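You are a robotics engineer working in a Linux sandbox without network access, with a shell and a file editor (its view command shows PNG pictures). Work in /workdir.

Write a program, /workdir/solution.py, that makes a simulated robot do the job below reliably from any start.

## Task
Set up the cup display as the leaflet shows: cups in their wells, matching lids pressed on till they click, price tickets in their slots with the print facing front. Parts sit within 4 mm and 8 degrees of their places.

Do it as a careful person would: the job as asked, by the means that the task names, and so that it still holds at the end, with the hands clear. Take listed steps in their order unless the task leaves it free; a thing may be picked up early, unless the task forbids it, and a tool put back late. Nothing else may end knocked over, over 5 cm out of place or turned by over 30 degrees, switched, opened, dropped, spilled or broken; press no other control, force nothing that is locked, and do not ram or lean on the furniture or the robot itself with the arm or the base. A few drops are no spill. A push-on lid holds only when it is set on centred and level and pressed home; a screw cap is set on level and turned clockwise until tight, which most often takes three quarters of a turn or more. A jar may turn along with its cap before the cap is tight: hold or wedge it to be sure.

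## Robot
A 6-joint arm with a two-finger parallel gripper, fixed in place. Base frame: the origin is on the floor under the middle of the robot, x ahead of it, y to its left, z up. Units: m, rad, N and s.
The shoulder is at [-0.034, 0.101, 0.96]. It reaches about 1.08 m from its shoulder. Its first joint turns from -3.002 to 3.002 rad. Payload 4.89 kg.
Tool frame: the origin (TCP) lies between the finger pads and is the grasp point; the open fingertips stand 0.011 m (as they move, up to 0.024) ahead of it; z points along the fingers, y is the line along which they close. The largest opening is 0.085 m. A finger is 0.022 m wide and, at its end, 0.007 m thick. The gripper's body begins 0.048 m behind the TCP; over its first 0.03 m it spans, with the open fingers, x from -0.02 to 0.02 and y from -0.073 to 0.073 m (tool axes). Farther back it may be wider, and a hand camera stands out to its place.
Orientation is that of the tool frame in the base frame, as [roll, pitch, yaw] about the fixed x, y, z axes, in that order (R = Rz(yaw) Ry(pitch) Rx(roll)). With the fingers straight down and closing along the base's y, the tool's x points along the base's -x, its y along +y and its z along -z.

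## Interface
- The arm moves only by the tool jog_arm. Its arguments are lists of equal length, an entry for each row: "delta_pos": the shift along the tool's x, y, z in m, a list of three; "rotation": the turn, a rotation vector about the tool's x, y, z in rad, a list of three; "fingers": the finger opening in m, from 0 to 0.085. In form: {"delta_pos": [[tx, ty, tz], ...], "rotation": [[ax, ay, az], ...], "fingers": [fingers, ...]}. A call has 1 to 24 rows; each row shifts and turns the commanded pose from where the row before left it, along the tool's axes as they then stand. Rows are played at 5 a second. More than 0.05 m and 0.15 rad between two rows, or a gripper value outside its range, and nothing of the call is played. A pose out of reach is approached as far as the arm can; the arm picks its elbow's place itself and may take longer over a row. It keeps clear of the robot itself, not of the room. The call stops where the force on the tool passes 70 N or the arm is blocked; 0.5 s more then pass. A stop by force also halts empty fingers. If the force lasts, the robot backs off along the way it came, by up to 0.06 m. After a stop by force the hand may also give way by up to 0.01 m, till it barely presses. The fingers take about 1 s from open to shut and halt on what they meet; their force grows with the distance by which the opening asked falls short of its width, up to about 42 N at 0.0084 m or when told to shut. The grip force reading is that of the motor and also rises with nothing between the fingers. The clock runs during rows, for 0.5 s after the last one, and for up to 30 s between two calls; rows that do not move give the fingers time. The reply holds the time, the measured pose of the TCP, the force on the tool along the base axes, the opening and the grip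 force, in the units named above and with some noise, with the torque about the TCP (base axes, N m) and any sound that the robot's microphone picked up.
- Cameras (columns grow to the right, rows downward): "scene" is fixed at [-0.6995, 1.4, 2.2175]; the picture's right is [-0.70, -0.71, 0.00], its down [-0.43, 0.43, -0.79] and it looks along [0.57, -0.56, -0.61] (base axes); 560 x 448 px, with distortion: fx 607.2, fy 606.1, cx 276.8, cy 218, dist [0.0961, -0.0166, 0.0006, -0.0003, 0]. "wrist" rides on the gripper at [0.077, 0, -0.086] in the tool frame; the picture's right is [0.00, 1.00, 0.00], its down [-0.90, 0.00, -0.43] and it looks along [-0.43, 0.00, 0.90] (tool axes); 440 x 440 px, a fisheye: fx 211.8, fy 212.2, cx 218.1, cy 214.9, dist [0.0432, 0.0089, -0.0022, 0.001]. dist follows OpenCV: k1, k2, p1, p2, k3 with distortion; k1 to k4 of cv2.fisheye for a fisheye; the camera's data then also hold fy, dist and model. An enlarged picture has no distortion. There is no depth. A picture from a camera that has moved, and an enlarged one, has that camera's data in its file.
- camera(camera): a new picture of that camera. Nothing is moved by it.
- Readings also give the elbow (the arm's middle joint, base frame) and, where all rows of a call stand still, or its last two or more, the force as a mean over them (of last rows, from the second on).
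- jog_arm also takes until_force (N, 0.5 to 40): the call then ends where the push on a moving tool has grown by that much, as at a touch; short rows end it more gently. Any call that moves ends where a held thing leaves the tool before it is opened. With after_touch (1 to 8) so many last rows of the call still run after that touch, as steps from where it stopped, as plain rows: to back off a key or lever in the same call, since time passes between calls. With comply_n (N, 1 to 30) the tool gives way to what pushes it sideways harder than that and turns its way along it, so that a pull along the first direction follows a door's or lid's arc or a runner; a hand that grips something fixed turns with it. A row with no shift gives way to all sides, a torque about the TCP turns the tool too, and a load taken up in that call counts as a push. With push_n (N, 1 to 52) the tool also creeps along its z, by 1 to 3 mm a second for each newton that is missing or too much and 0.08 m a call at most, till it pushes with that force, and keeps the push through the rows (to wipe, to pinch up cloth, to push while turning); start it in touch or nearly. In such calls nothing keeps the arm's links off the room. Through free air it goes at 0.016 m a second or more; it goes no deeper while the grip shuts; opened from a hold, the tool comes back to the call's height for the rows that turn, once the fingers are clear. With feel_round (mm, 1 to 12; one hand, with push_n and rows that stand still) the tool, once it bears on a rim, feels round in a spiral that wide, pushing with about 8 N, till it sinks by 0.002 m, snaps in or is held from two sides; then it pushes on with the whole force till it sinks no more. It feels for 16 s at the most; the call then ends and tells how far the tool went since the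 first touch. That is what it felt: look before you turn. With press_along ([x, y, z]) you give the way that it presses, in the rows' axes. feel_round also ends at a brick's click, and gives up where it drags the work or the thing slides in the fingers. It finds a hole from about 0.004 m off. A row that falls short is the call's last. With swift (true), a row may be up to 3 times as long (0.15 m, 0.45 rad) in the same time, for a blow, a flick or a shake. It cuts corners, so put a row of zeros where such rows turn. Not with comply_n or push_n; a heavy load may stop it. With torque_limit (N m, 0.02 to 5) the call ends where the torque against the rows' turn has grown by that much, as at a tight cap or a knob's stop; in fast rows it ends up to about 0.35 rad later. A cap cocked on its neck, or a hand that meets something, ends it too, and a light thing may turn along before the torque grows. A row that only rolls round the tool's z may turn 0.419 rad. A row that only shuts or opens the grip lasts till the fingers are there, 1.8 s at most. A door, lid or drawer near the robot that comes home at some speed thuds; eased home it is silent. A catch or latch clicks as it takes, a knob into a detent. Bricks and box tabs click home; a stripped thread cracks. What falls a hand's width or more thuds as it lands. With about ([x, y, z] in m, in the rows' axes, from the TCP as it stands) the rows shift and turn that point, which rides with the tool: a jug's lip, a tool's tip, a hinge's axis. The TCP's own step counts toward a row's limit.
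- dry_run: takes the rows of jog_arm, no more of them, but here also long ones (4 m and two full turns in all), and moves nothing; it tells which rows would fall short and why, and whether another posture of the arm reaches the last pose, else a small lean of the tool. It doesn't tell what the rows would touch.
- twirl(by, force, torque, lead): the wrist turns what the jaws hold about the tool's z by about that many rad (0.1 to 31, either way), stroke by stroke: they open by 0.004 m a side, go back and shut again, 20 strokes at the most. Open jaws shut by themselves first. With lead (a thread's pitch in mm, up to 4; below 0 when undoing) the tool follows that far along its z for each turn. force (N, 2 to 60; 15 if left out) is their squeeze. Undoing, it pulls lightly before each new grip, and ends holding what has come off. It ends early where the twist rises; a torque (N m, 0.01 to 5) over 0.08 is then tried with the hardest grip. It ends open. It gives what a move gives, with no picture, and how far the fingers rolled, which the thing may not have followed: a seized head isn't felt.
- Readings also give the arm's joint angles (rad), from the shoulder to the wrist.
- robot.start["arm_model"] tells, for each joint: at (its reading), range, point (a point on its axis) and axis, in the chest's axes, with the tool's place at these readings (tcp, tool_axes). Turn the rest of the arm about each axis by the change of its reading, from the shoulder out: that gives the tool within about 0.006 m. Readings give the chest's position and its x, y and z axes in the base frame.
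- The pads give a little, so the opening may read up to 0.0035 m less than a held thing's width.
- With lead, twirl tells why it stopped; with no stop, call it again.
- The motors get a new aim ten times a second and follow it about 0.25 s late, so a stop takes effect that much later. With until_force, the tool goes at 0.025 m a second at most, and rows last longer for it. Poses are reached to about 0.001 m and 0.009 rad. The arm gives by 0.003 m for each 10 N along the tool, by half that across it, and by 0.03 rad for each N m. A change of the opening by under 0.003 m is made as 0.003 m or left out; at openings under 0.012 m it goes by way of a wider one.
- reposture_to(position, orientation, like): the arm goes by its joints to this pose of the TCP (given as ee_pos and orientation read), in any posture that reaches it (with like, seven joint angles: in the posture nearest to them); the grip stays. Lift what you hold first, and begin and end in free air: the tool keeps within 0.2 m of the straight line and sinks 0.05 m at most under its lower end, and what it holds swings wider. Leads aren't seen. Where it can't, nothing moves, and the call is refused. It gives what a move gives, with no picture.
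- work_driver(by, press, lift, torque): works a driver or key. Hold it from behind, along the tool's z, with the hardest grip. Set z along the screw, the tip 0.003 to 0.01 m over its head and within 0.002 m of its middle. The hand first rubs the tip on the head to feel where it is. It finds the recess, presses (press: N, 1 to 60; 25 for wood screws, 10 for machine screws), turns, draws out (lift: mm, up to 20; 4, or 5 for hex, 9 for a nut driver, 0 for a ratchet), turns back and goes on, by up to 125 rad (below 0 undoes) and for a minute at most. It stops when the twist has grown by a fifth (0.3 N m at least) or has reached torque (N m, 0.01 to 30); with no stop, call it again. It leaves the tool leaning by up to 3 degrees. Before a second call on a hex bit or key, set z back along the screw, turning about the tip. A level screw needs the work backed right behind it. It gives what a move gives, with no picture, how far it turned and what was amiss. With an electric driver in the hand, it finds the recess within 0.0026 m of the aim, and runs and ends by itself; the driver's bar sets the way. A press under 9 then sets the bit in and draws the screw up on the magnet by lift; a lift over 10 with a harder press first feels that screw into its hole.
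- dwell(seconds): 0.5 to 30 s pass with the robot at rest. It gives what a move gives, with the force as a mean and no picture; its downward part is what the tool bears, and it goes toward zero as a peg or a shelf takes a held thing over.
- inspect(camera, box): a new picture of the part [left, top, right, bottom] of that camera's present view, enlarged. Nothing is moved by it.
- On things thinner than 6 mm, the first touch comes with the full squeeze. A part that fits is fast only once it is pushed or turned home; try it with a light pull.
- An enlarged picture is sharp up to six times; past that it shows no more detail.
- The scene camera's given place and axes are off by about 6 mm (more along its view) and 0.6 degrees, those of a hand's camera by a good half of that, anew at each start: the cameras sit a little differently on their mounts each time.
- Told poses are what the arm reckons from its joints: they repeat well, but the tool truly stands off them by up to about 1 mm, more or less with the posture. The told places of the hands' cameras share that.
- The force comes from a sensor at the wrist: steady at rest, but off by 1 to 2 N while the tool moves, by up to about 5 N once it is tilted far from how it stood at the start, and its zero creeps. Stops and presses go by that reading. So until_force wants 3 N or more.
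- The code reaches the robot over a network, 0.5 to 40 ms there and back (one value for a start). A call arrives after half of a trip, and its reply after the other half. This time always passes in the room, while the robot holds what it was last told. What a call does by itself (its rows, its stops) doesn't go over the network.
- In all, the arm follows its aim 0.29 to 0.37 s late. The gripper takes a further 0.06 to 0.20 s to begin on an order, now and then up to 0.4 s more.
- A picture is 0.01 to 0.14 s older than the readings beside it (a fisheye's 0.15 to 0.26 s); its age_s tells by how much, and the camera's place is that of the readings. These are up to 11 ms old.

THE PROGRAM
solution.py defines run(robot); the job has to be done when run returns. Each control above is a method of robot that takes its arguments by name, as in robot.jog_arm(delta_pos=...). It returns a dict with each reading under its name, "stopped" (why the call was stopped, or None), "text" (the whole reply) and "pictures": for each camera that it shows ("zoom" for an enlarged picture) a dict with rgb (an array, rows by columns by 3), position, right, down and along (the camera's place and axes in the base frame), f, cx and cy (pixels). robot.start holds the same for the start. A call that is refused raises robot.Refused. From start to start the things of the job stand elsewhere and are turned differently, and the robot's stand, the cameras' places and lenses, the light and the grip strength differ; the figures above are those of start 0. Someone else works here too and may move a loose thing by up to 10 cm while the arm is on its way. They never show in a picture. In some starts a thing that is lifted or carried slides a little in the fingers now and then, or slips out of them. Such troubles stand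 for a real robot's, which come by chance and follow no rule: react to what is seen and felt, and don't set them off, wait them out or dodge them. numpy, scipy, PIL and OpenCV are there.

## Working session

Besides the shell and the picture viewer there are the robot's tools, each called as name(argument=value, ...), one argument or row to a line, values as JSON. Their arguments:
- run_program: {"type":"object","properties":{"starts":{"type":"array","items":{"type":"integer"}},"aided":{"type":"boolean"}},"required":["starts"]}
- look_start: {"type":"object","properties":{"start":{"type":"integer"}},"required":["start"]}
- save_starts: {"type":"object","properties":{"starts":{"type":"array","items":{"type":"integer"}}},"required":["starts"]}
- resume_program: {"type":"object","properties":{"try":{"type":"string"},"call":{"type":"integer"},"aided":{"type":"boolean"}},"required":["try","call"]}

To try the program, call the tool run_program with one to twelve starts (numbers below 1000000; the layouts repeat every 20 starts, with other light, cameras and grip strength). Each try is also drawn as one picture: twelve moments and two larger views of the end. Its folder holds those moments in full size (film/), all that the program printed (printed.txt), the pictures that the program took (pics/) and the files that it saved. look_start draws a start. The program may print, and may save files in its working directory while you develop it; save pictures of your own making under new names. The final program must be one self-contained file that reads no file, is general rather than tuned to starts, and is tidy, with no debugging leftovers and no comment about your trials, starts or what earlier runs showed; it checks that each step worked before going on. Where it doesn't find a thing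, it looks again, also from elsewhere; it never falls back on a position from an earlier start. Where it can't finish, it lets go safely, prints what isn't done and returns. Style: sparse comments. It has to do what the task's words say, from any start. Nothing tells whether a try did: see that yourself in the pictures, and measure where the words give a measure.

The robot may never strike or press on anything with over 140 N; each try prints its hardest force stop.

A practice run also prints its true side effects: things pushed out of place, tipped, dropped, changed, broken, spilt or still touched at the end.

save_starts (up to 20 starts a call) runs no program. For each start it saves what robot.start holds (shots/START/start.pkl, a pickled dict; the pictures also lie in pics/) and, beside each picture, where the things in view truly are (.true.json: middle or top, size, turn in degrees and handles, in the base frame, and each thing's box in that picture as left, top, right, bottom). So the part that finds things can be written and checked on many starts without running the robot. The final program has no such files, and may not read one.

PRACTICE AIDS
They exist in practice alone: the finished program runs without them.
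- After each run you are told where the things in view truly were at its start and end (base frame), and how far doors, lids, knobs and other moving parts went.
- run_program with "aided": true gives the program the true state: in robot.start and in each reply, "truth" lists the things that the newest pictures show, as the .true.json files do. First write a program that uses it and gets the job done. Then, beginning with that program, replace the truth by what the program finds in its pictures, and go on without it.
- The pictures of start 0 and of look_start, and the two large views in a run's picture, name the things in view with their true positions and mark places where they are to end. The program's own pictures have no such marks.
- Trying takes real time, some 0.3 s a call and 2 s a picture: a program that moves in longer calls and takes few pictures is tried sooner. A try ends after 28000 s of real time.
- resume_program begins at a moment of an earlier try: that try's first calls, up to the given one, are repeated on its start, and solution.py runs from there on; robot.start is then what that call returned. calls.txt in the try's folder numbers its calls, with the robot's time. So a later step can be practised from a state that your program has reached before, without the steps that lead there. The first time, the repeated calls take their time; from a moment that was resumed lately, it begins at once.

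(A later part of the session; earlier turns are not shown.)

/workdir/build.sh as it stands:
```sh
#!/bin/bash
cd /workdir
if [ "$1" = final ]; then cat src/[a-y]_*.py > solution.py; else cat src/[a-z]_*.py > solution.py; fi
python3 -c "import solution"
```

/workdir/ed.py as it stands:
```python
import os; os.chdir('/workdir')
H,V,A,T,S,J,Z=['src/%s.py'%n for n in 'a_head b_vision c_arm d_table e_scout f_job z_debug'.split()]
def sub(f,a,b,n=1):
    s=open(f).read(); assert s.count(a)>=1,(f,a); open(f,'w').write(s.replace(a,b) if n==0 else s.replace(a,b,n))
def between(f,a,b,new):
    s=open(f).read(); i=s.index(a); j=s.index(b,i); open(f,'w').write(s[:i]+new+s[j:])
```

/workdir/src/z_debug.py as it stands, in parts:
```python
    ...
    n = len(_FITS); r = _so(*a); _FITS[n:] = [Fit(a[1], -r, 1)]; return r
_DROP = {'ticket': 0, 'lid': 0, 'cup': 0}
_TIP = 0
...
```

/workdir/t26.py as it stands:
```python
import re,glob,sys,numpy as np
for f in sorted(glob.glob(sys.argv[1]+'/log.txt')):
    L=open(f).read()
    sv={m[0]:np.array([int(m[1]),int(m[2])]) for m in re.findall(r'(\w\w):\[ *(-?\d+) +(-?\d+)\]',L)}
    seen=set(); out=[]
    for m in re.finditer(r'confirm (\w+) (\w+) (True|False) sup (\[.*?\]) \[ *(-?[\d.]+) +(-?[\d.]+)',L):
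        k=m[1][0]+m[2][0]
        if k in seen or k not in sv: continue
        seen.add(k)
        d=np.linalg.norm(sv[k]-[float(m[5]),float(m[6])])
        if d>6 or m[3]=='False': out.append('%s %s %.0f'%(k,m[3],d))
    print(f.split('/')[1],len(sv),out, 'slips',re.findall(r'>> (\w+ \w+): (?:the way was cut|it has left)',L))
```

run_program(
  starts=[96,97,98,99,100,101,102,103,104,105,106,107],
)

```text
start 96: the program ran to its end; ended at 494 s after 500 calls; force stops 0; side effects: none; picture: runs/031_start96/film.png
truly, at the start (base frame, m): yellow cup middle [0.705, 0.44, 0.749], turned -90.0 degrees; red cup middle [0.62, 0.357, 0.752], turned -90.0 degrees; green cup middle [0.79, 0.357, 0.754], turned -90.0 degrees; orange cup middle [0.62, 0.44, 0.757], turned -90.0 degrees; blue cup middle [0.782, 0.46, 0.76], turned -69.0 degrees; purple cup middle [0.705, 0.357, 0.762], turned -90.0 degrees; yellow price ticket middle [0.617, 0.115, 0.752], turned -90.0 degrees; red price ticket middle [0.617, -0.016, 0.752], turned -90.0 degrees; green price ticket middle [0.617, 0.245, 0.752], turned -90.0 degrees; orange price ticket middle [0.617, -0.081, 0.752], turned -90.0 degrees; blue price ticket middle [0.617, 0.049, 0.752], turned -90.0 degrees; purple price ticket middle [0.617, 0.18, 0.752], turned -90.0 degrees; yellow lid middle [0.637, -0.285, 0.737], turned 86.0 degrees; red lid middle [0.789, -0.278, 0.737], turned -90.0 degrees; green lid middle [0.715, -0.189, 0.737], turned -99.0 degrees; orange lid middle [0.789, -0.193, 0.737], turned -90.0 degrees
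truly, at the end (base frame, m): yellow cup middle [0.771, 0.251, 0.771], turned -90.0 degrees; red cup middle [0.771, 0.183, 0.774], turned -90.0 degrees; green cup middle [0.77, 0.116, 0.776], turned -90.0 degrees; orange cup middle [0.771, 0.048, 0.779], turned -91.0 degrees; blue cup middle [0.772, -0.019, 0.782], turned -70.0 degrees; purple cup middle [0.772, -0.087, 0.784], turned -90.0 degrees; yellow price ticket middle [0.701, 0.251, 0.755], turned -90.0 degrees; red price ticket middle [0.701, 0.184, 0.755], turned -90.0 degrees; green price ticket middle [0.701, 0.116, 0.755], turned -90.0 degrees; orange price ticket middle [0.701, 0.049, 0.755], turned -90.0 degrees; blue price ticket middle [0.701, -0.019, 0.755], turned -90.0 degrees; purple price ticket middle [0.701, -0.088, 0.755], turned -90.0 degrees; yellow lid middle [0.771, 0.251, 0.787], turned 86.0 degrees; red lid middle [0.771, 0.183, 0.792], turned -59.0 degrees; green lid middle [0.77, 0.116, 0.797], turned -100.0 degrees; orange lid middle [0.771, 0.048, 0.803], turned -130.0 degrees
The display is set up.

start 97: the program ran to its end; ended at 507 s after 496 calls; force stops 0; side effects: none; picture: runs/031_start97/film.png
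truly, at the start (base frame, m): yellow cup middle [0.76, 0.426, 0.749], turned -90.0 degrees; red cup middle [0.67, 0.357, 0.752], turned -90.0 degrees; green cup middle [0.84, 0.357, 0.754], turned -90.0 degrees; orange cup middle [0.67, 0.44, 0.757], turned -90.0 degrees; blue cup middle [0.84, 0.44, 0.76], turned -90.0 degrees; purple cup middle [0.755, 0.357, 0.762], turned -90.0 degrees; yellow price ticket middle [0.667, 0.115, 0.752], turned -90.0 degrees; red price ticket middle [0.667, -0.016, 0.752], turned -90.0 degrees; green price ticket middle [0.667, 0.245, 0.752], turned -90.0 degrees; orange price ticket middle [0.667, -0.081, 0.752], turned -90.0 degrees; blue price ticket middle [0.667, 0.049, 0.752], turned -90.0 degrees; purple price ticket middle [0.667, 0.18, 0.752], turned -90.0 degrees; yellow lid middle [0.665, -0.278, 0.737], turned -90.0 degrees; red lid middle [0.839, -0.278, 0.737], turned -90.0 degrees; green lid middle [0.752, -0.193, 0.737], turned -90.0 degrees; orange lid middle [0.839, -0.193, 0.737], turned -90.0 degrees
truly, at the end (base frame, m): yellow cup middle [0.822, 0.253, 0.771], turned -89.0 degrees; red cup middle [0.822, 0.184, 0.774], turned -90.0 degrees; green cup middle [0.822, 0.117, 0.776], turned -90.0 degrees; orange cup middle [0.822, 0.048, 0.779], turned -90.0 degrees; blue cup middle [0.82, -0.02, 0.782], turned -90.0 degrees; purple cup middle [0.822, -0.087, 0.784], turned -88.0 degrees; yellow price ticket middle [0.751, 0.252, 0.755], turned -90.0 degrees; red price ticket middle [0.751, 0.184, 0.755], turned -90.0 degrees; green price ticket middle [0.751, 0.116, 0.755], turned -90.0 degrees; orange price ticket middle [0.751, 0.049, 0.755], turned -90.0 degrees; blue price ticket middle [0.751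, -0.019, 0.755], turned -90.0 degrees; purple price ticket middle [0.751, -0.087, 0.755], turned -90.0 degrees; yellow lid middle [0.822, 0.253, 0.787], turned -149.0 degrees; red lid middle [0.822, 0.184, 0.792], turned -60.0 degrees; green lid middle [0.822, 0.117, 0.797], turned -90.0 degrees; orange lid middle [0.822, 0.048, 0.803], turned -130.0 degrees
The display is set up.

start 98: the program ran to its end; ended at 487 s after 495 calls; force stops 0; side effects: none; picture: runs/031_start98/film.png
truly, at the start (base frame, m): yellow cup middle [0.555, 0.44, 0.749], turned -90.0 degrees; red cup middle [0.471, 0.342, 0.752], turned 103.0 degrees; green cup middle [0.64, 0.357, 0.754], turned -90.0 degrees; orange cup middle [0.47, 0.44, 0.757], turned -90.0 degrees; blue cup middle [0.64, 0.44, 0.76], turned -90.0 degrees; purple cup middle [0.555, 0.357, 0.762], turned -90.0 degrees; yellow price ticket middle [0.467, 0.115, 0.752], turned -90.0 degrees; red price ticket middle [0.467, -0.016, 0.752], turned -90.0 degrees; green price ticket middle [0.467, 0.245, 0.752], turned -90.0 degrees; orange price ticket middle [0.467, -0.081, 0.752], turned -90.0 degrees; blue price ticket middle [0.467, 0.049, 0.752], turned -90.0 degrees; purple price ticket middle [0.467, 0.18, 0.752], turned -90.0 degrees; yellow lid middle [0.465, -0.278, 0.737], turned -90.0 degrees; red lid middle [0.639, -0.278, 0.737], turned -90.0 degrees; green lid middle [0.552, -0.193, 0.737], turned -90.0 degrees; orange lid middle [0.639, -0.193, 0.737], turned -90.0 degrees
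truly, at the end (base frame, m): yellow cup middle [0.62, 0.251, 0.771], turned -90.0 degrees; red cup middle [0.62, 0.183, 0.774], turned 106.0 degrees; green cup middle [0.621, 0.115, 0.776], turned -90.0 degrees; orange cup middle [0.62, 0.048, 0.779], turned -89.0 degrees; blue cup middle [0.62, -0.02, 0.782], turned -90.0 degrees; purple cup middle [0.622, -0.088, 0.784], turned -90.0 degrees; yellow price ticket middle [0.551, 0.252, 0.755], turned -90.0 degrees; red price ticket middle [0.552, 0.184, 0.755], turned -90.0 degrees; green price ticket middle [0.551, 0.116, 0.755], turned -90.0 degrees; orange price ticket middle [0.551, 0.048, 0.755], turned -90.0 degrees; blue price ticket middle [0.551, -0.019, 0.755], turned -90.0 degrees; purple price ticket middle [0.551, -0.087, 0.755], turned -90.0 degrees; yellow lid middle [0.62, 0.251, 0.787], turned -90.0 degrees; red lid middle [0.62, 0.183, 0.792], turned -57.0 degrees; green lid middle [0.621, 0.115, 0.797], turned -90.0 degrees; orange lid middle [0.62, 0.048, 0.803], turned -129.0 degrees
The display is set up.

start 99: the program ran to its end; ended at 501 s after 509 calls; force stops 0; side effects: none; picture: runs/031_start99/film.png
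truly, at the start (base frame, m): yellow cup middle [0.74, 0.432, 0.749], turned 8.0 degrees; red cup middle [0.687, 0.33, 0.752], turned -138.0 degrees; green cup middle [0.83, 0.342, 0.754], turned 105.0 degrees; orange cup middle [0.67, 0.44, 0.757], turned -90.0 degrees; blue cup middle [0.834, 0.421, 0.76], turned 8.0 degrees; purple cup middle [0.755, 0.357, 0.762], turned -90.0 degrees; yellow price ticket middle [0.667, 0.115, 0.752], turned -90.0 degrees; red price ticket middle [0.667, -0.016, 0.752], turned -90.0 degrees; green price ticket middle [0.667, 0.245, 0.752], turned -90.0 degrees; orange price ticket middle [0.667, -0.081, 0.752], turned -90.0 degrees; blue price ticket middle [0.667, 0.049, 0.752], turned -90.0 degrees; purple price ticket middle [0.667, 0.18, 0.752], turned -90.0 degrees; yellow lid middle [0.665, -0.278, 0.737], turned -90.0 degrees; red lid middle [0.839, -0.278, 0.737], turned -90.0 degrees; green lid middle [0.752, -0.193, 0.737], turned -90.0 degrees; orange lid middle [0.839, -0.193, 0.737], turned -90.0 degrees
truly, at the end (base frame, m): yellow cup middle [0.82, 0.251, 0.771], turned 9.0 degrees; red cup middle [0.82, 0.184, 0.774], turned -136.0 degrees; green cup middle [0.823, 0.116, 0.776], turned 105.0 degrees; orange cup middle [0.821, 0.049, 0.779], turned -90.0 degrees; blue cup middle [0.822, -0.02, 0.782], turned 9.0 degrees; purple cup middle [0.822, -0.088, 0.784], turned -153.0 degrees; yellow price ticket middle [0.751, 0.252, 0.755], turned -90.0 degrees; red price ticket middle [0.751, 0.184, 0.755], turned -90.0 degrees; green price ticket middle [0.751, 0.116, 0.755], turned -90.0 degrees; orange price ticket middle [0.751, 0.048, 0.755], turned -90.0 degrees; blue price ticket middle [0.751, -0.02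, 0.755], turned -90.0 degrees; purple price ticket middle [0.751, -0.087, 0.755], turned -90.0 degrees; yellow lid middle [0.82, 0.251, 0.787], turned -90.0 degrees; red lid middle [0.82, 0.184, 0.792], turned -59.0 degrees; green lid middle [0.823, 0.116, 0.797], turned -89.0 degrees; orange lid middle [0.821, 0.049, 0.803], turned -129.0 degrees
The display is set up.

start 100: the program ran to its end; ended at 535 s after 528 calls; force stops 0; side effects: none; picture: runs/031_start100/film.png
truly, at the start (base frame, m): yellow cup middle [0.555, 0.49, 0.749], turned -90.0 degrees; red cup middle [0.47, 0.407, 0.752], turned -90.0 degrees; green cup middle [0.626, 0.389, 0.754], turned 16.0 degrees; orange cup middle [0.468, 0.481, 0.757], turned -63.0 degrees; blue cup middle [0.64, 0.49, 0.76], turned -90.0 degrees; purple cup middle [0.555, 0.407, 0.762], turned -90.0 degrees; yellow price ticket middle [0.467, 0.165, 0.752], turned -90.0 degrees; red price ticket middle [0.467, 0.034, 0.752], turned -90.0 degrees; green price ticket middle [0.467, 0.295, 0.752], turned -90.0 degrees; orange price ticket middle [0.467, -0.031, 0.752], turned -90.0 degrees; blue price ticket middle [0.467, 0.099, 0.752], turned -90.0 degrees; purple price ticket middle [0.467, 0.23, 0.752], turned -90.0 degrees; yellow lid middle [0.465, -0.228, 0.737], turned -90.0 degrees; red lid middle [0.639, -0.228, 0.737], turned -90.0 degrees; green lid middle [0.552, -0.143, 0.737], turned -90.0 degrees; orange lid middle [0.639, -0.143, 0.737], turned -90.0 degrees
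truly, at the end (base frame, m): yellow cup middle [0.62, 0.301, 0.771], turned -90.0 degrees; red cup middle [0.622, 0.234, 0.774], turned -90.0 degrees; green cup middle [0.62, 0.166, 0.776], turned 16.0 degrees; orange cup middle [0.62, 0.098, 0.779], turned -74.0 degrees; blue cup middle [0.621, 0.03, 0.782], turned -90.0 degrees; purple cup middle [0.622, -0.038, 0.784], turned -138.0 degrees; yellow price ticket middle [0.551, 0.302, 0.755], turned -90.0 degrees; red price ticket middle [0.551, 0.234, 0.755], turned -90.0 degrees; green price ticket middle [0.551, 0.166, 0.755], turned -90.0 degrees; orange price ticket middle [0.551, 0.098, 0.755], turned -90.0 degrees; blue price ticket middle [0.551, 0.031, 0.755], turned -90.0 degrees; purple price ticket middle [0.551, -0.037, 0.755], turned -90.0 degrees; yellow lid middle [0.62, 0.301, 0.787], turned -108.0 degrees; red lid middle [0.622, 0.234, 0.792], turned -59.0 degrees; green lid middle [0.62, 0.166, 0.797], turned -90.0 degrees; orange lid middle [0.62, 0.098, 0.803], turned -129.0 degrees
The display is set up.

start 101: the program ran to its end; ended at 504 s after 516 calls; force stops 0; side effects: none; picture: runs/031_start101/film.png
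truly, at the start (base frame, m): yellow cup middle [0.636, 0.472, 0.749], turned 77.0 degrees; red cup middle [0.57, 0.407, 0.752], turned -90.0 degrees; green cup middle [0.74, 0.407, 0.754], turned -90.0 degrees; orange cup middle [0.57, 0.49, 0.757], turned -90.0 degrees; blue cup middle [0.74, 0.49, 0.76], turned -90.0 degrees; purple cup middle [0.655, 0.407, 0.762], turned -90.0 degrees; yellow price ticket middle [0.567, 0.165, 0.752], turned -90.0 degrees; red price ticket middle [0.567, 0.034, 0.752], turned -90.0 degrees; green price ticket middle [0.567, 0.295, 0.752], turned -90.0 degrees; orange price ticket middle [0.567, -0.031, 0.752], turned -90.0 degrees; blue price ticket middle [0.567, 0.099, 0.752], turned -90.0 degrees; purple price ticket middle [0.567, 0.23, 0.752], turned -90.0 degrees; yellow lid middle [0.565, -0.228, 0.737], turned -90.0 degrees; red lid middle [0.739, -0.228, 0.737], turned -90.0 degrees; green lid middle [0.652, -0.143, 0.737], turned -90.0 degrees; orange lid middle [0.739, -0.143, 0.737], turned -90.0 degrees
truly, at the end (base frame, m): yellow cup middle [0.721, 0.302, 0.771], turned 76.0 degrees; red cup middle [0.72, 0.234, 0.774], turned -90.0 degrees; green cup middle [0.722, 0.165, 0.776], turned -159.0 degrees; orange cup middle [0.721, 0.098, 0.779], turned -90.0 degrees; blue cup middle [0.721, 0.031, 0.782], turned -89.0 degrees; purple cup middle [0.722, -0.038, 0.784], turned -89.0 degrees; yellow price ticket middle [0.651, 0.301, 0.755], turned -90.0 degrees; red price ticket middle [0.651, 0.233, 0.755], turned -90.0 degrees; green price ticket middle [0.651, 0.166, 0.755], turned -90.0 degrees; orange price ticket middle [0.651, 0.098, 0.755], turned -90.0 degrees; blue price ticket middle [0.651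, 0.03, 0.755], turned -90.0 degrees; purple price ticket middle [0.651, -0.037, 0.755], turned -90.0 degrees; yellow lid middle [0.721, 0.302, 0.787], turned -150.0 degrees; red lid middle [0.72, 0.234, 0.792], turned -70.0 degrees; green lid middle [0.722, 0.165, 0.797], turned -90.0 degrees; orange lid middle [0.721, 0.098, 0.803], turned -129.0 degrees
The display is set up.

start 102: the program ran to its end; ended at 516 s after 517 calls; force stops 0; side effects: none; picture: runs/031_start102/film.png
truly, at the start (base frame, m): yellow cup middle [0.705, 0.54, 0.749], turned -90.0 degrees; red cup middle [0.606, 0.475, 0.752], turned -46.0 degrees; green cup middle [0.79, 0.457, 0.754], turned -90.0 degrees; orange cup middle [0.62, 0.54, 0.757], turned -90.0 degrees; blue cup middle [0.79, 0.54, 0.76], turned -90.0 degrees; purple cup middle [0.705, 0.457, 0.762], turned -90.0 degrees; yellow price ticket middle [0.617, 0.215, 0.752], turned -90.0 degrees; red price ticket middle [0.617, 0.084, 0.752], turned -90.0 degrees; green price ticket middle [0.617, 0.345, 0.752], turned -90.0 degrees; orange price ticket middle [0.617, 0.019, 0.752], turned -90.0 degrees; blue price ticket middle [0.617, 0.149, 0.752], turned -90.0 degrees; purple price ticket middle [0.617, 0.28, 0.752], turned -90.0 degrees; yellow lid middle [0.615, -0.178, 0.737], turned -90.0 degrees; red lid middle [0.789, -0.178, 0.737], turned -90.0 degrees; green lid middle [0.702, -0.093, 0.737], turned -90.0 degrees; orange lid middle [0.789, -0.093, 0.737], turned -90.0 degrees
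truly, at the end (base frame, m): yellow cup middle [0.77, 0.352, 0.771], turned -90.0 degrees; red cup middle [0.771, 0.284, 0.774], turned -46.0 degrees; green cup middle [0.771, 0.216, 0.776], turned -90.0 degrees; orange cup middle [0.771, 0.148, 0.779], turned -90.0 degrees; blue cup middle [0.77, 0.081, 0.782], turned -91.0 degrees; purple cup middle [0.772, 0.013, 0.784], turned -90.0 degrees; yellow price ticket middle [0.701, 0.353, 0.755], turned -90.0 degrees; red price ticket middle [0.701, 0.285, 0.755], turned -90.0 degrees; green price ticket middle [0.701, 0.216, 0.755], turned -90.0 degrees; orange price ticket middle [0.701, 0.148, 0.755], turned -90.0 degrees; blue price ticket middle [0.701, 0.081, 0.755], turned -90.0 degrees; purple price ticket middle [0.701, 0.013, 0.755], turned -90.0 degrees; yellow lid middle [0.77, 0.352, 0.787], turned -90.0 degrees; red lid middle [0.771, 0.284, 0.792], turned -70.0 degrees; green lid middle [0.771, 0.216, 0.797], turned -90.0 degrees; orange lid middle [0.771, 0.148, 0.803], turned -130.0 degrees
The display is set up.

start 103: the program ran to its end; ended at 495 s after 518 calls; force stops 0; side effects: none; picture: runs/031_start103/film.png
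truly, at the start (base frame, m): yellow cup middle [0.705, 0.34, 0.749], turned -90.0 degrees; red cup middle [0.62, 0.257, 0.752], turned -90.0 degrees; green cup middle [0.782, 0.272, 0.754], turned -169.0 degrees; orange cup middle [0.62, 0.34, 0.757], turned -90.0 degrees; blue cup middle [0.79, 0.34, 0.76], turned -90.0 degrees; purple cup middle [0.705, 0.257, 0.762], turned -90.0 degrees; yellow price ticket middle [0.617, 0.015, 0.752], turned -90.0 degrees; red price ticket middle [0.617, -0.116, 0.752], turned -90.0 degrees; green price ticket middle [0.617, 0.145, 0.752], turned -90.0 degrees; orange price ticket middle [0.617, -0.181, 0.752], turned -90.0 degrees; blue price ticket middle [0.617, -0.051, 0.752], turned -90.0 degrees; purple price ticket middle [0.617, 0.08, 0.752], turned -90.0 degrees; yellow lid middle [0.615, -0.378, 0.737], turned -90.0 degrees; red lid middle [0.795, -0.364, 0.737], turned -81.0 degrees; green lid middle [0.702, -0.293, 0.737], turned -90.0 degrees; orange lid middle [0.789, -0.293, 0.737], turned -90.0 degrees
truly, at the end (base frame, m): yellow cup middle [0.771, 0.151, 0.771], turned -90.0 degrees; red cup middle [0.77, 0.084, 0.774], turned -90.0 degrees; green cup middle [0.772, 0.016, 0.776], turned -169.0 degrees; orange cup middle [0.77, -0.052, 0.779], turned -89.0 degrees; blue cup middle [0.77, -0.119, 0.782], turned -94.0 degrees; purple cup middle [0.772, -0.188, 0.784], turned -90.0 degrees; yellow price ticket middle [0.701, 0.151, 0.755], turned -90.0 degrees; red price ticket middle [0.701, 0.084, 0.755], turned -90.0 degrees; green price ticket middle [0.701, 0.016, 0.755], turned -90.0 degrees; orange price ticket middle [0.701, -0.052, 0.755], turned -90.0 degrees; blue price ticket middle [0.701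, -0.119, 0.755], turned -90.0 degrees; purple price ticket middle [0.701, -0.188, 0.755], turned -90.0 degrees; yellow lid middle [0.771, 0.151, 0.787], turned -90.0 degrees; red lid middle [0.77, 0.084, 0.792], turned 179.0 degrees; green lid middle [0.772, 0.016, 0.797], turned -90.0 degrees; orange lid middle [0.77, -0.052, 0.803], turned -129.0 degrees
The display is set up.

start 104: the program ran to its end; ended at 501 s after 532 calls; force stops 0; side effects: none; picture: runs/031_start104/film.png
truly, at the start (base frame, m): yellow cup middle [0.605, 0.44, 0.749], turned -90.0 degrees; red cup middle [0.502, 0.344, 0.752], turned 43.0 degrees; green cup middle [0.69, 0.357, 0.754], turned -90.0 degrees; orange cup middle [0.52, 0.44, 0.757], turned -90.0 degrees; blue cup middle [0.69, 0.44, 0.76], turned -90.0 degrees; purple cup middle [0.605, 0.357, 0.762], turned -90.0 degrees; yellow price ticket middle [0.517, 0.115, 0.752], turned -90.0 degrees; red price ticket middle [0.517, -0.016, 0.752], turned -90.0 degrees; green price ticket middle [0.517, 0.245, 0.752], turned -90.0 degrees; orange price ticket middle [0.517, -0.081, 0.752], turned -90.0 degrees; blue price ticket middle [0.517, 0.049, 0.752], turned -90.0 degrees; purple price ticket middle [0.517, 0.18, 0.752], turned -90.0 degrees; yellow lid middle [0.515, -0.278, 0.737], turned -90.0 degrees; red lid middle [0.689, -0.278, 0.737], turned -90.0 degrees; green lid middle [0.602, -0.193, 0.737], turned -90.0 degrees; orange lid middle [0.689, -0.193, 0.737], turned -90.0 degrees
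truly, at the end (base frame, m): red cup middle [0.671, 0.183, 0.774], turned 43.0 degrees; green cup middle [0.671, 0.116, 0.776], turned -90.0 degrees; orange cup middle [0.671, 0.049, 0.779], turned -90.0 degrees; blue cup middle [0.671, -0.02, 0.782], turned -90.0 degrees; purple cup middle [0.672, -0.087, 0.784], turned -91.0 degrees; yellow price ticket middle [0.601, 0.252, 0.755], turned -90.0 degrees; red price ticket middle [0.601, 0.185, 0.755], turned -90.0 degrees; green price ticket middle [0.601, 0.116, 0.755], turned -90.0 degrees; orange price ticket middle [0.601, 0.049, 0.755], turned -90.0 degrees; blue price ticket middle [0.601, -0.019, 0.755], turned -90.0 degrees; purple price ticket middle [0.601, -0.087, 0.755], turned -90.0 degrees; yellow lid middle [0.671, 0.252, 0.787], turned -90.0 degrees; red lid middle [0.671, 0.183, 0.792], turned -70.0 degrees; green lid middle [0.671, 0.116, 0.797], turned -90.0 degrees; orange lid middle [0.671, 0.049, 0.803], turned -130.0 degrees; blue lid middle [0.671, -0.02, 0.808], turned -90.0 degrees
The display is set up.

start 105: the program ran to its end; ended at 480 s after 512 calls; force stops 0; side effects: none; picture: runs/031_start105/film.png
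truly, at the start (base frame, m): yellow cup middle [0.555, 0.49, 0.749], turned -90.0 degrees; red cup middle [0.47, 0.407, 0.752], turned -90.0 degrees; green cup middle [0.64, 0.407, 0.754], turned -90.0 degrees; orange cup middle [0.47, 0.49, 0.757], turned -90.0 degrees; blue cup middle [0.64, 0.49, 0.76], turned -90.0 degrees; purple cup middle [0.555, 0.407, 0.762], turned -90.0 degrees; yellow price ticket middle [0.467, 0.165, 0.752], turned -90.0 degrees; red price ticket middle [0.467, 0.034, 0.752], turned -90.0 degrees; green price ticket middle [0.467, 0.295, 0.752], turned -90.0 degrees; orange price ticket middle [0.467, -0.031, 0.752], turned -90.0 degrees; blue price ticket middle [0.467, 0.099, 0.752], turned -90.0 degrees; purple price ticket middle [0.467, 0.23, 0.752], turned -90.0 degrees; yellow lid middle [0.465, -0.228, 0.737], turned -90.0 degrees; red lid middle [0.631, -0.246, 0.737], turned 141.0 degrees; green lid middle [0.552, -0.143, 0.737], turned -90.0 degrees; orange lid middle [0.639, -0.143, 0.737], turned -90.0 degrees
truly, at the end (base frame, m): yellow cup middle [0.62, 0.302, 0.771], turned -90.0 degrees; red cup middle [0.621, 0.233, 0.774], turned -90.0 degrees; green cup middle [0.621, 0.166, 0.776], turned -90.0 degrees; orange cup middle [0.621, 0.098, 0.779], turned -90.0 degrees; blue cup middle [0.622, 0.03, 0.782], turned -90.0 degrees; purple cup middle [0.622, -0.037, 0.784], turned -91.0 degrees; yellow price ticket middle [0.551, 0.302, 0.755], turned -90.0 degrees; red price ticket middle [0.551, 0.234, 0.755], turned -90.0 degrees; green price ticket middle [0.551, 0.167, 0.755], turned -90.0 degrees; orange price ticket middle [0.551, 0.099, 0.755], turned -90.0 degrees; blue price ticket middle [0.551,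 0.031, 0.755], turned -90.0 degrees; purple price ticket middle [0.551, -0.038, 0.755], turned -90.0 degrees; yellow lid middle [0.62, 0.302, 0.787], turned -90.0 degrees; red lid middle [0.621, 0.233, 0.792], turned 140.0 degrees; green lid middle [0.621, 0.166, 0.797], turned -101.0 degrees; orange lid middle [0.621, 0.098, 0.803], turned -130.0 degrees
The display is set up.

start 106: the program ran to its end; ended at 531 s after 546 calls; force stops 0; side effects: none; picture: runs/031_start106/film.png
truly, at the start (base frame, m): yellow cup middle [0.655, 0.39, 0.749], turned -90.0 degrees; red cup middle [0.57, 0.307, 0.752], turned -90.0 degrees; green cup middle [0.754, 0.321, 0.754], turned -56.0 degrees; orange cup middle [0.561, 0.378, 0.757], turned -9.0 degrees; blue cup middle [0.74, 0.39, 0.76], turned -90.0 degrees; purple cup middle [0.655, 0.307, 0.762], turned -90.0 degrees; yellow price ticket middle [0.567, 0.065, 0.752], turned -90.0 degrees; red price ticket middle [0.567, -0.066, 0.752], turned -90.0 degrees; green price ticket middle [0.567, 0.195, 0.752], turned -90.0 degrees; orange price ticket middle [0.567, -0.131, 0.752], turned -90.0 degrees; blue price ticket middle [0.567, -0.001, 0.752], turned -90.0 degrees; purple price ticket middle [0.567, 0.13, 0.752], turned -90.0 degrees; yellow lid middle [0.565, -0.328, 0.737], turned -90.0 degrees; red lid middle [0.739, -0.328, 0.737], turned -90.0 degrees; green lid middle [0.652, -0.243, 0.737], turned -90.0 degrees; orange lid middle [0.739, -0.243, 0.737], turned -90.0 degrees
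truly, at the end (base frame, m): yellow cup middle [0.72, 0.202, 0.771], turned -90.0 degrees; red cup middle [0.721, 0.134, 0.774], turned -90.0 degrees; green cup middle [0.721, 0.067, 0.776], turned -53.0 degrees; orange cup middle [0.721, -0.001, 0.779], turned -9.0 degrees; blue cup middle [0.721, -0.069, 0.782], turned -90.0 degrees; purple cup middle [0.722, -0.137, 0.784], turned -89.0 degrees; yellow price ticket middle [0.651, 0.202, 0.755], turned -90.0 degrees; red price ticket middle [0.651, 0.134, 0.755], turned -90.0 degrees; green price ticket middle [0.651, 0.067, 0.755], turned -90.0 degrees; orange price ticket middle [0.651, -0.001, 0.755], turned -90.0 degrees; blue price ticket middle [0.651, -0.069, 0.755], turned -90.0 degrees; purple price ticket middle [0.651, -0.137, 0.755], turned -90.0 degrees; yellow lid middle [0.72, 0.202, 0.787], turned -90.0 degrees; red lid middle [0.721, 0.134, 0.792], turned -80.0 degrees; green lid middle [0.721, 0.067, 0.797], turned -91.0 degrees; orange lid middle [0.721, -0.001, 0.803], turned -129.0 degrees
blue lid: the way was cut short: stopped in row 9: the held thing left the tool; the commanded pose is now the
The display is set up.

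start 107: the program ran to its end; ended at 488 s after 506 calls; force stops 0; side effects: none; picture: runs/031_start107/film.png
truly, at the start (base frame, m): yellow cup middle [0.7, 0.402, 0.749], turned -145.0 degrees; red cup middle [0.62, 0.307, 0.752], turned -90.0 degrees; green cup middle [0.79, 0.307, 0.754], turned -90.0 degrees; orange cup middle [0.62, 0.39, 0.757], turned -90.0 degrees; blue cup middle [0.79, 0.39, 0.76], turned -90.0 degrees; purple cup middle [0.691, 0.304, 0.762], turned 12.0 degrees; yellow price ticket middle [0.617, 0.065, 0.752], turned -90.0 degrees; red price ticket middle [0.617, -0.066, 0.752], turned -90.0 degrees; green price ticket middle [0.617, 0.195, 0.752], turned -90.0 degrees; orange price ticket middle [0.617, -0.131, 0.752], turned -90.0 degrees; blue price ticket middle [0.617, -0.001, 0.752], turned -90.0 degrees; purple price ticket middle [0.617, 0.13, 0.752], turned -90.0 degrees; yellow lid middle [0.615, -0.328, 0.737], turned -90.0 degrees; red lid middle [0.789, -0.328, 0.737], turned -90.0 degrees; green lid middle [0.702, -0.243, 0.737], turned -90.0 degrees; orange lid middle [0.789, -0.243, 0.737], turned -90.0 degrees
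truly, at the end (base frame, m): yellow cup middle [0.771, 0.201, 0.771], turned -144.0 degrees; red cup middle [0.771, 0.134, 0.774], turned -90.0 degrees; green cup middle [0.77, 0.066, 0.776], turned -90.0 degrees; orange cup middle [0.771, -0.002, 0.779], turned -90.0 degrees; blue cup middle [0.77, -0.07, 0.782], turned -90.0 degrees; purple cup middle [0.772, -0.139, 0.784], turned 13.0 degrees; yellow price ticket middle [0.701, 0.202, 0.755], turned -90.0 degrees; red price ticket middle [0.701, 0.133, 0.755], turned -90.0 degrees; green price ticket middle [0.702, 0.066, 0.755], turned -90.0 degrees; orange price ticket middle [0.701, -0.002, 0.755], turned -90.0 degrees; blue price ticket middle [0.701, -0.069, 0.755], turned -90.0 degrees; purple price ticket middle [0.701, -0.139, 0.755], turned -90.0 degrees; yellow lid middle [0.771, 0.201, 0.787], turned -102.0 degrees; red lid middle [0.771, 0.134, 0.792], turned -55.0 degrees; green lid middle [0.77, 0.066, 0.797], turned -90.0 degrees; orange lid middle [0.771, -0.002, 0.803], turned -129.0 degrees
The display is set up.
```

```bash
cd /workdir && python3 t26.py 'runs/031*' | cut -c1-200 | head -30; python3 t27.py 'runs/031*' | cut -c1-200 | head -40; python3 - <<'EOF'
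from ed import *
sub(Z,"_DROP = {'ticket': 0, 'lid': 0, 'cup': 0}","_DROP = {'ticket': 0.3, 'lid': 0.3, 'cup': 0.15}")
EOF
./build.sh
```

```text
031_start100 17 [] slips []
031_start101 18 ['gc True 52'] slips []
031_start102 18 [] slips []
031_start103 18 ['bc True 52'] slips []
031_start104 18 [] slips []
031_start105 18 ['pc True 36'] slips []
031_start106 18 ['gc True 69'] slips ['blue lid']
031_start107 18 [] slips []
031_start96 18 [] slips []
031_start97 18 ['pc True 30'] slips []
031_start98 18 [] slips []
031_start99 18 ['pc True 30'] slips []
start100 gc:None search:gc
start101 
start102 bt:short8.4@233
start103 
start104 bl:press pt:short9.0@223
start105 
start106 search:bl pt:short8.0@230 pt:short8.2@236
start107 gt:short7.4@257
start96 
start97 
start98 
start99 
```

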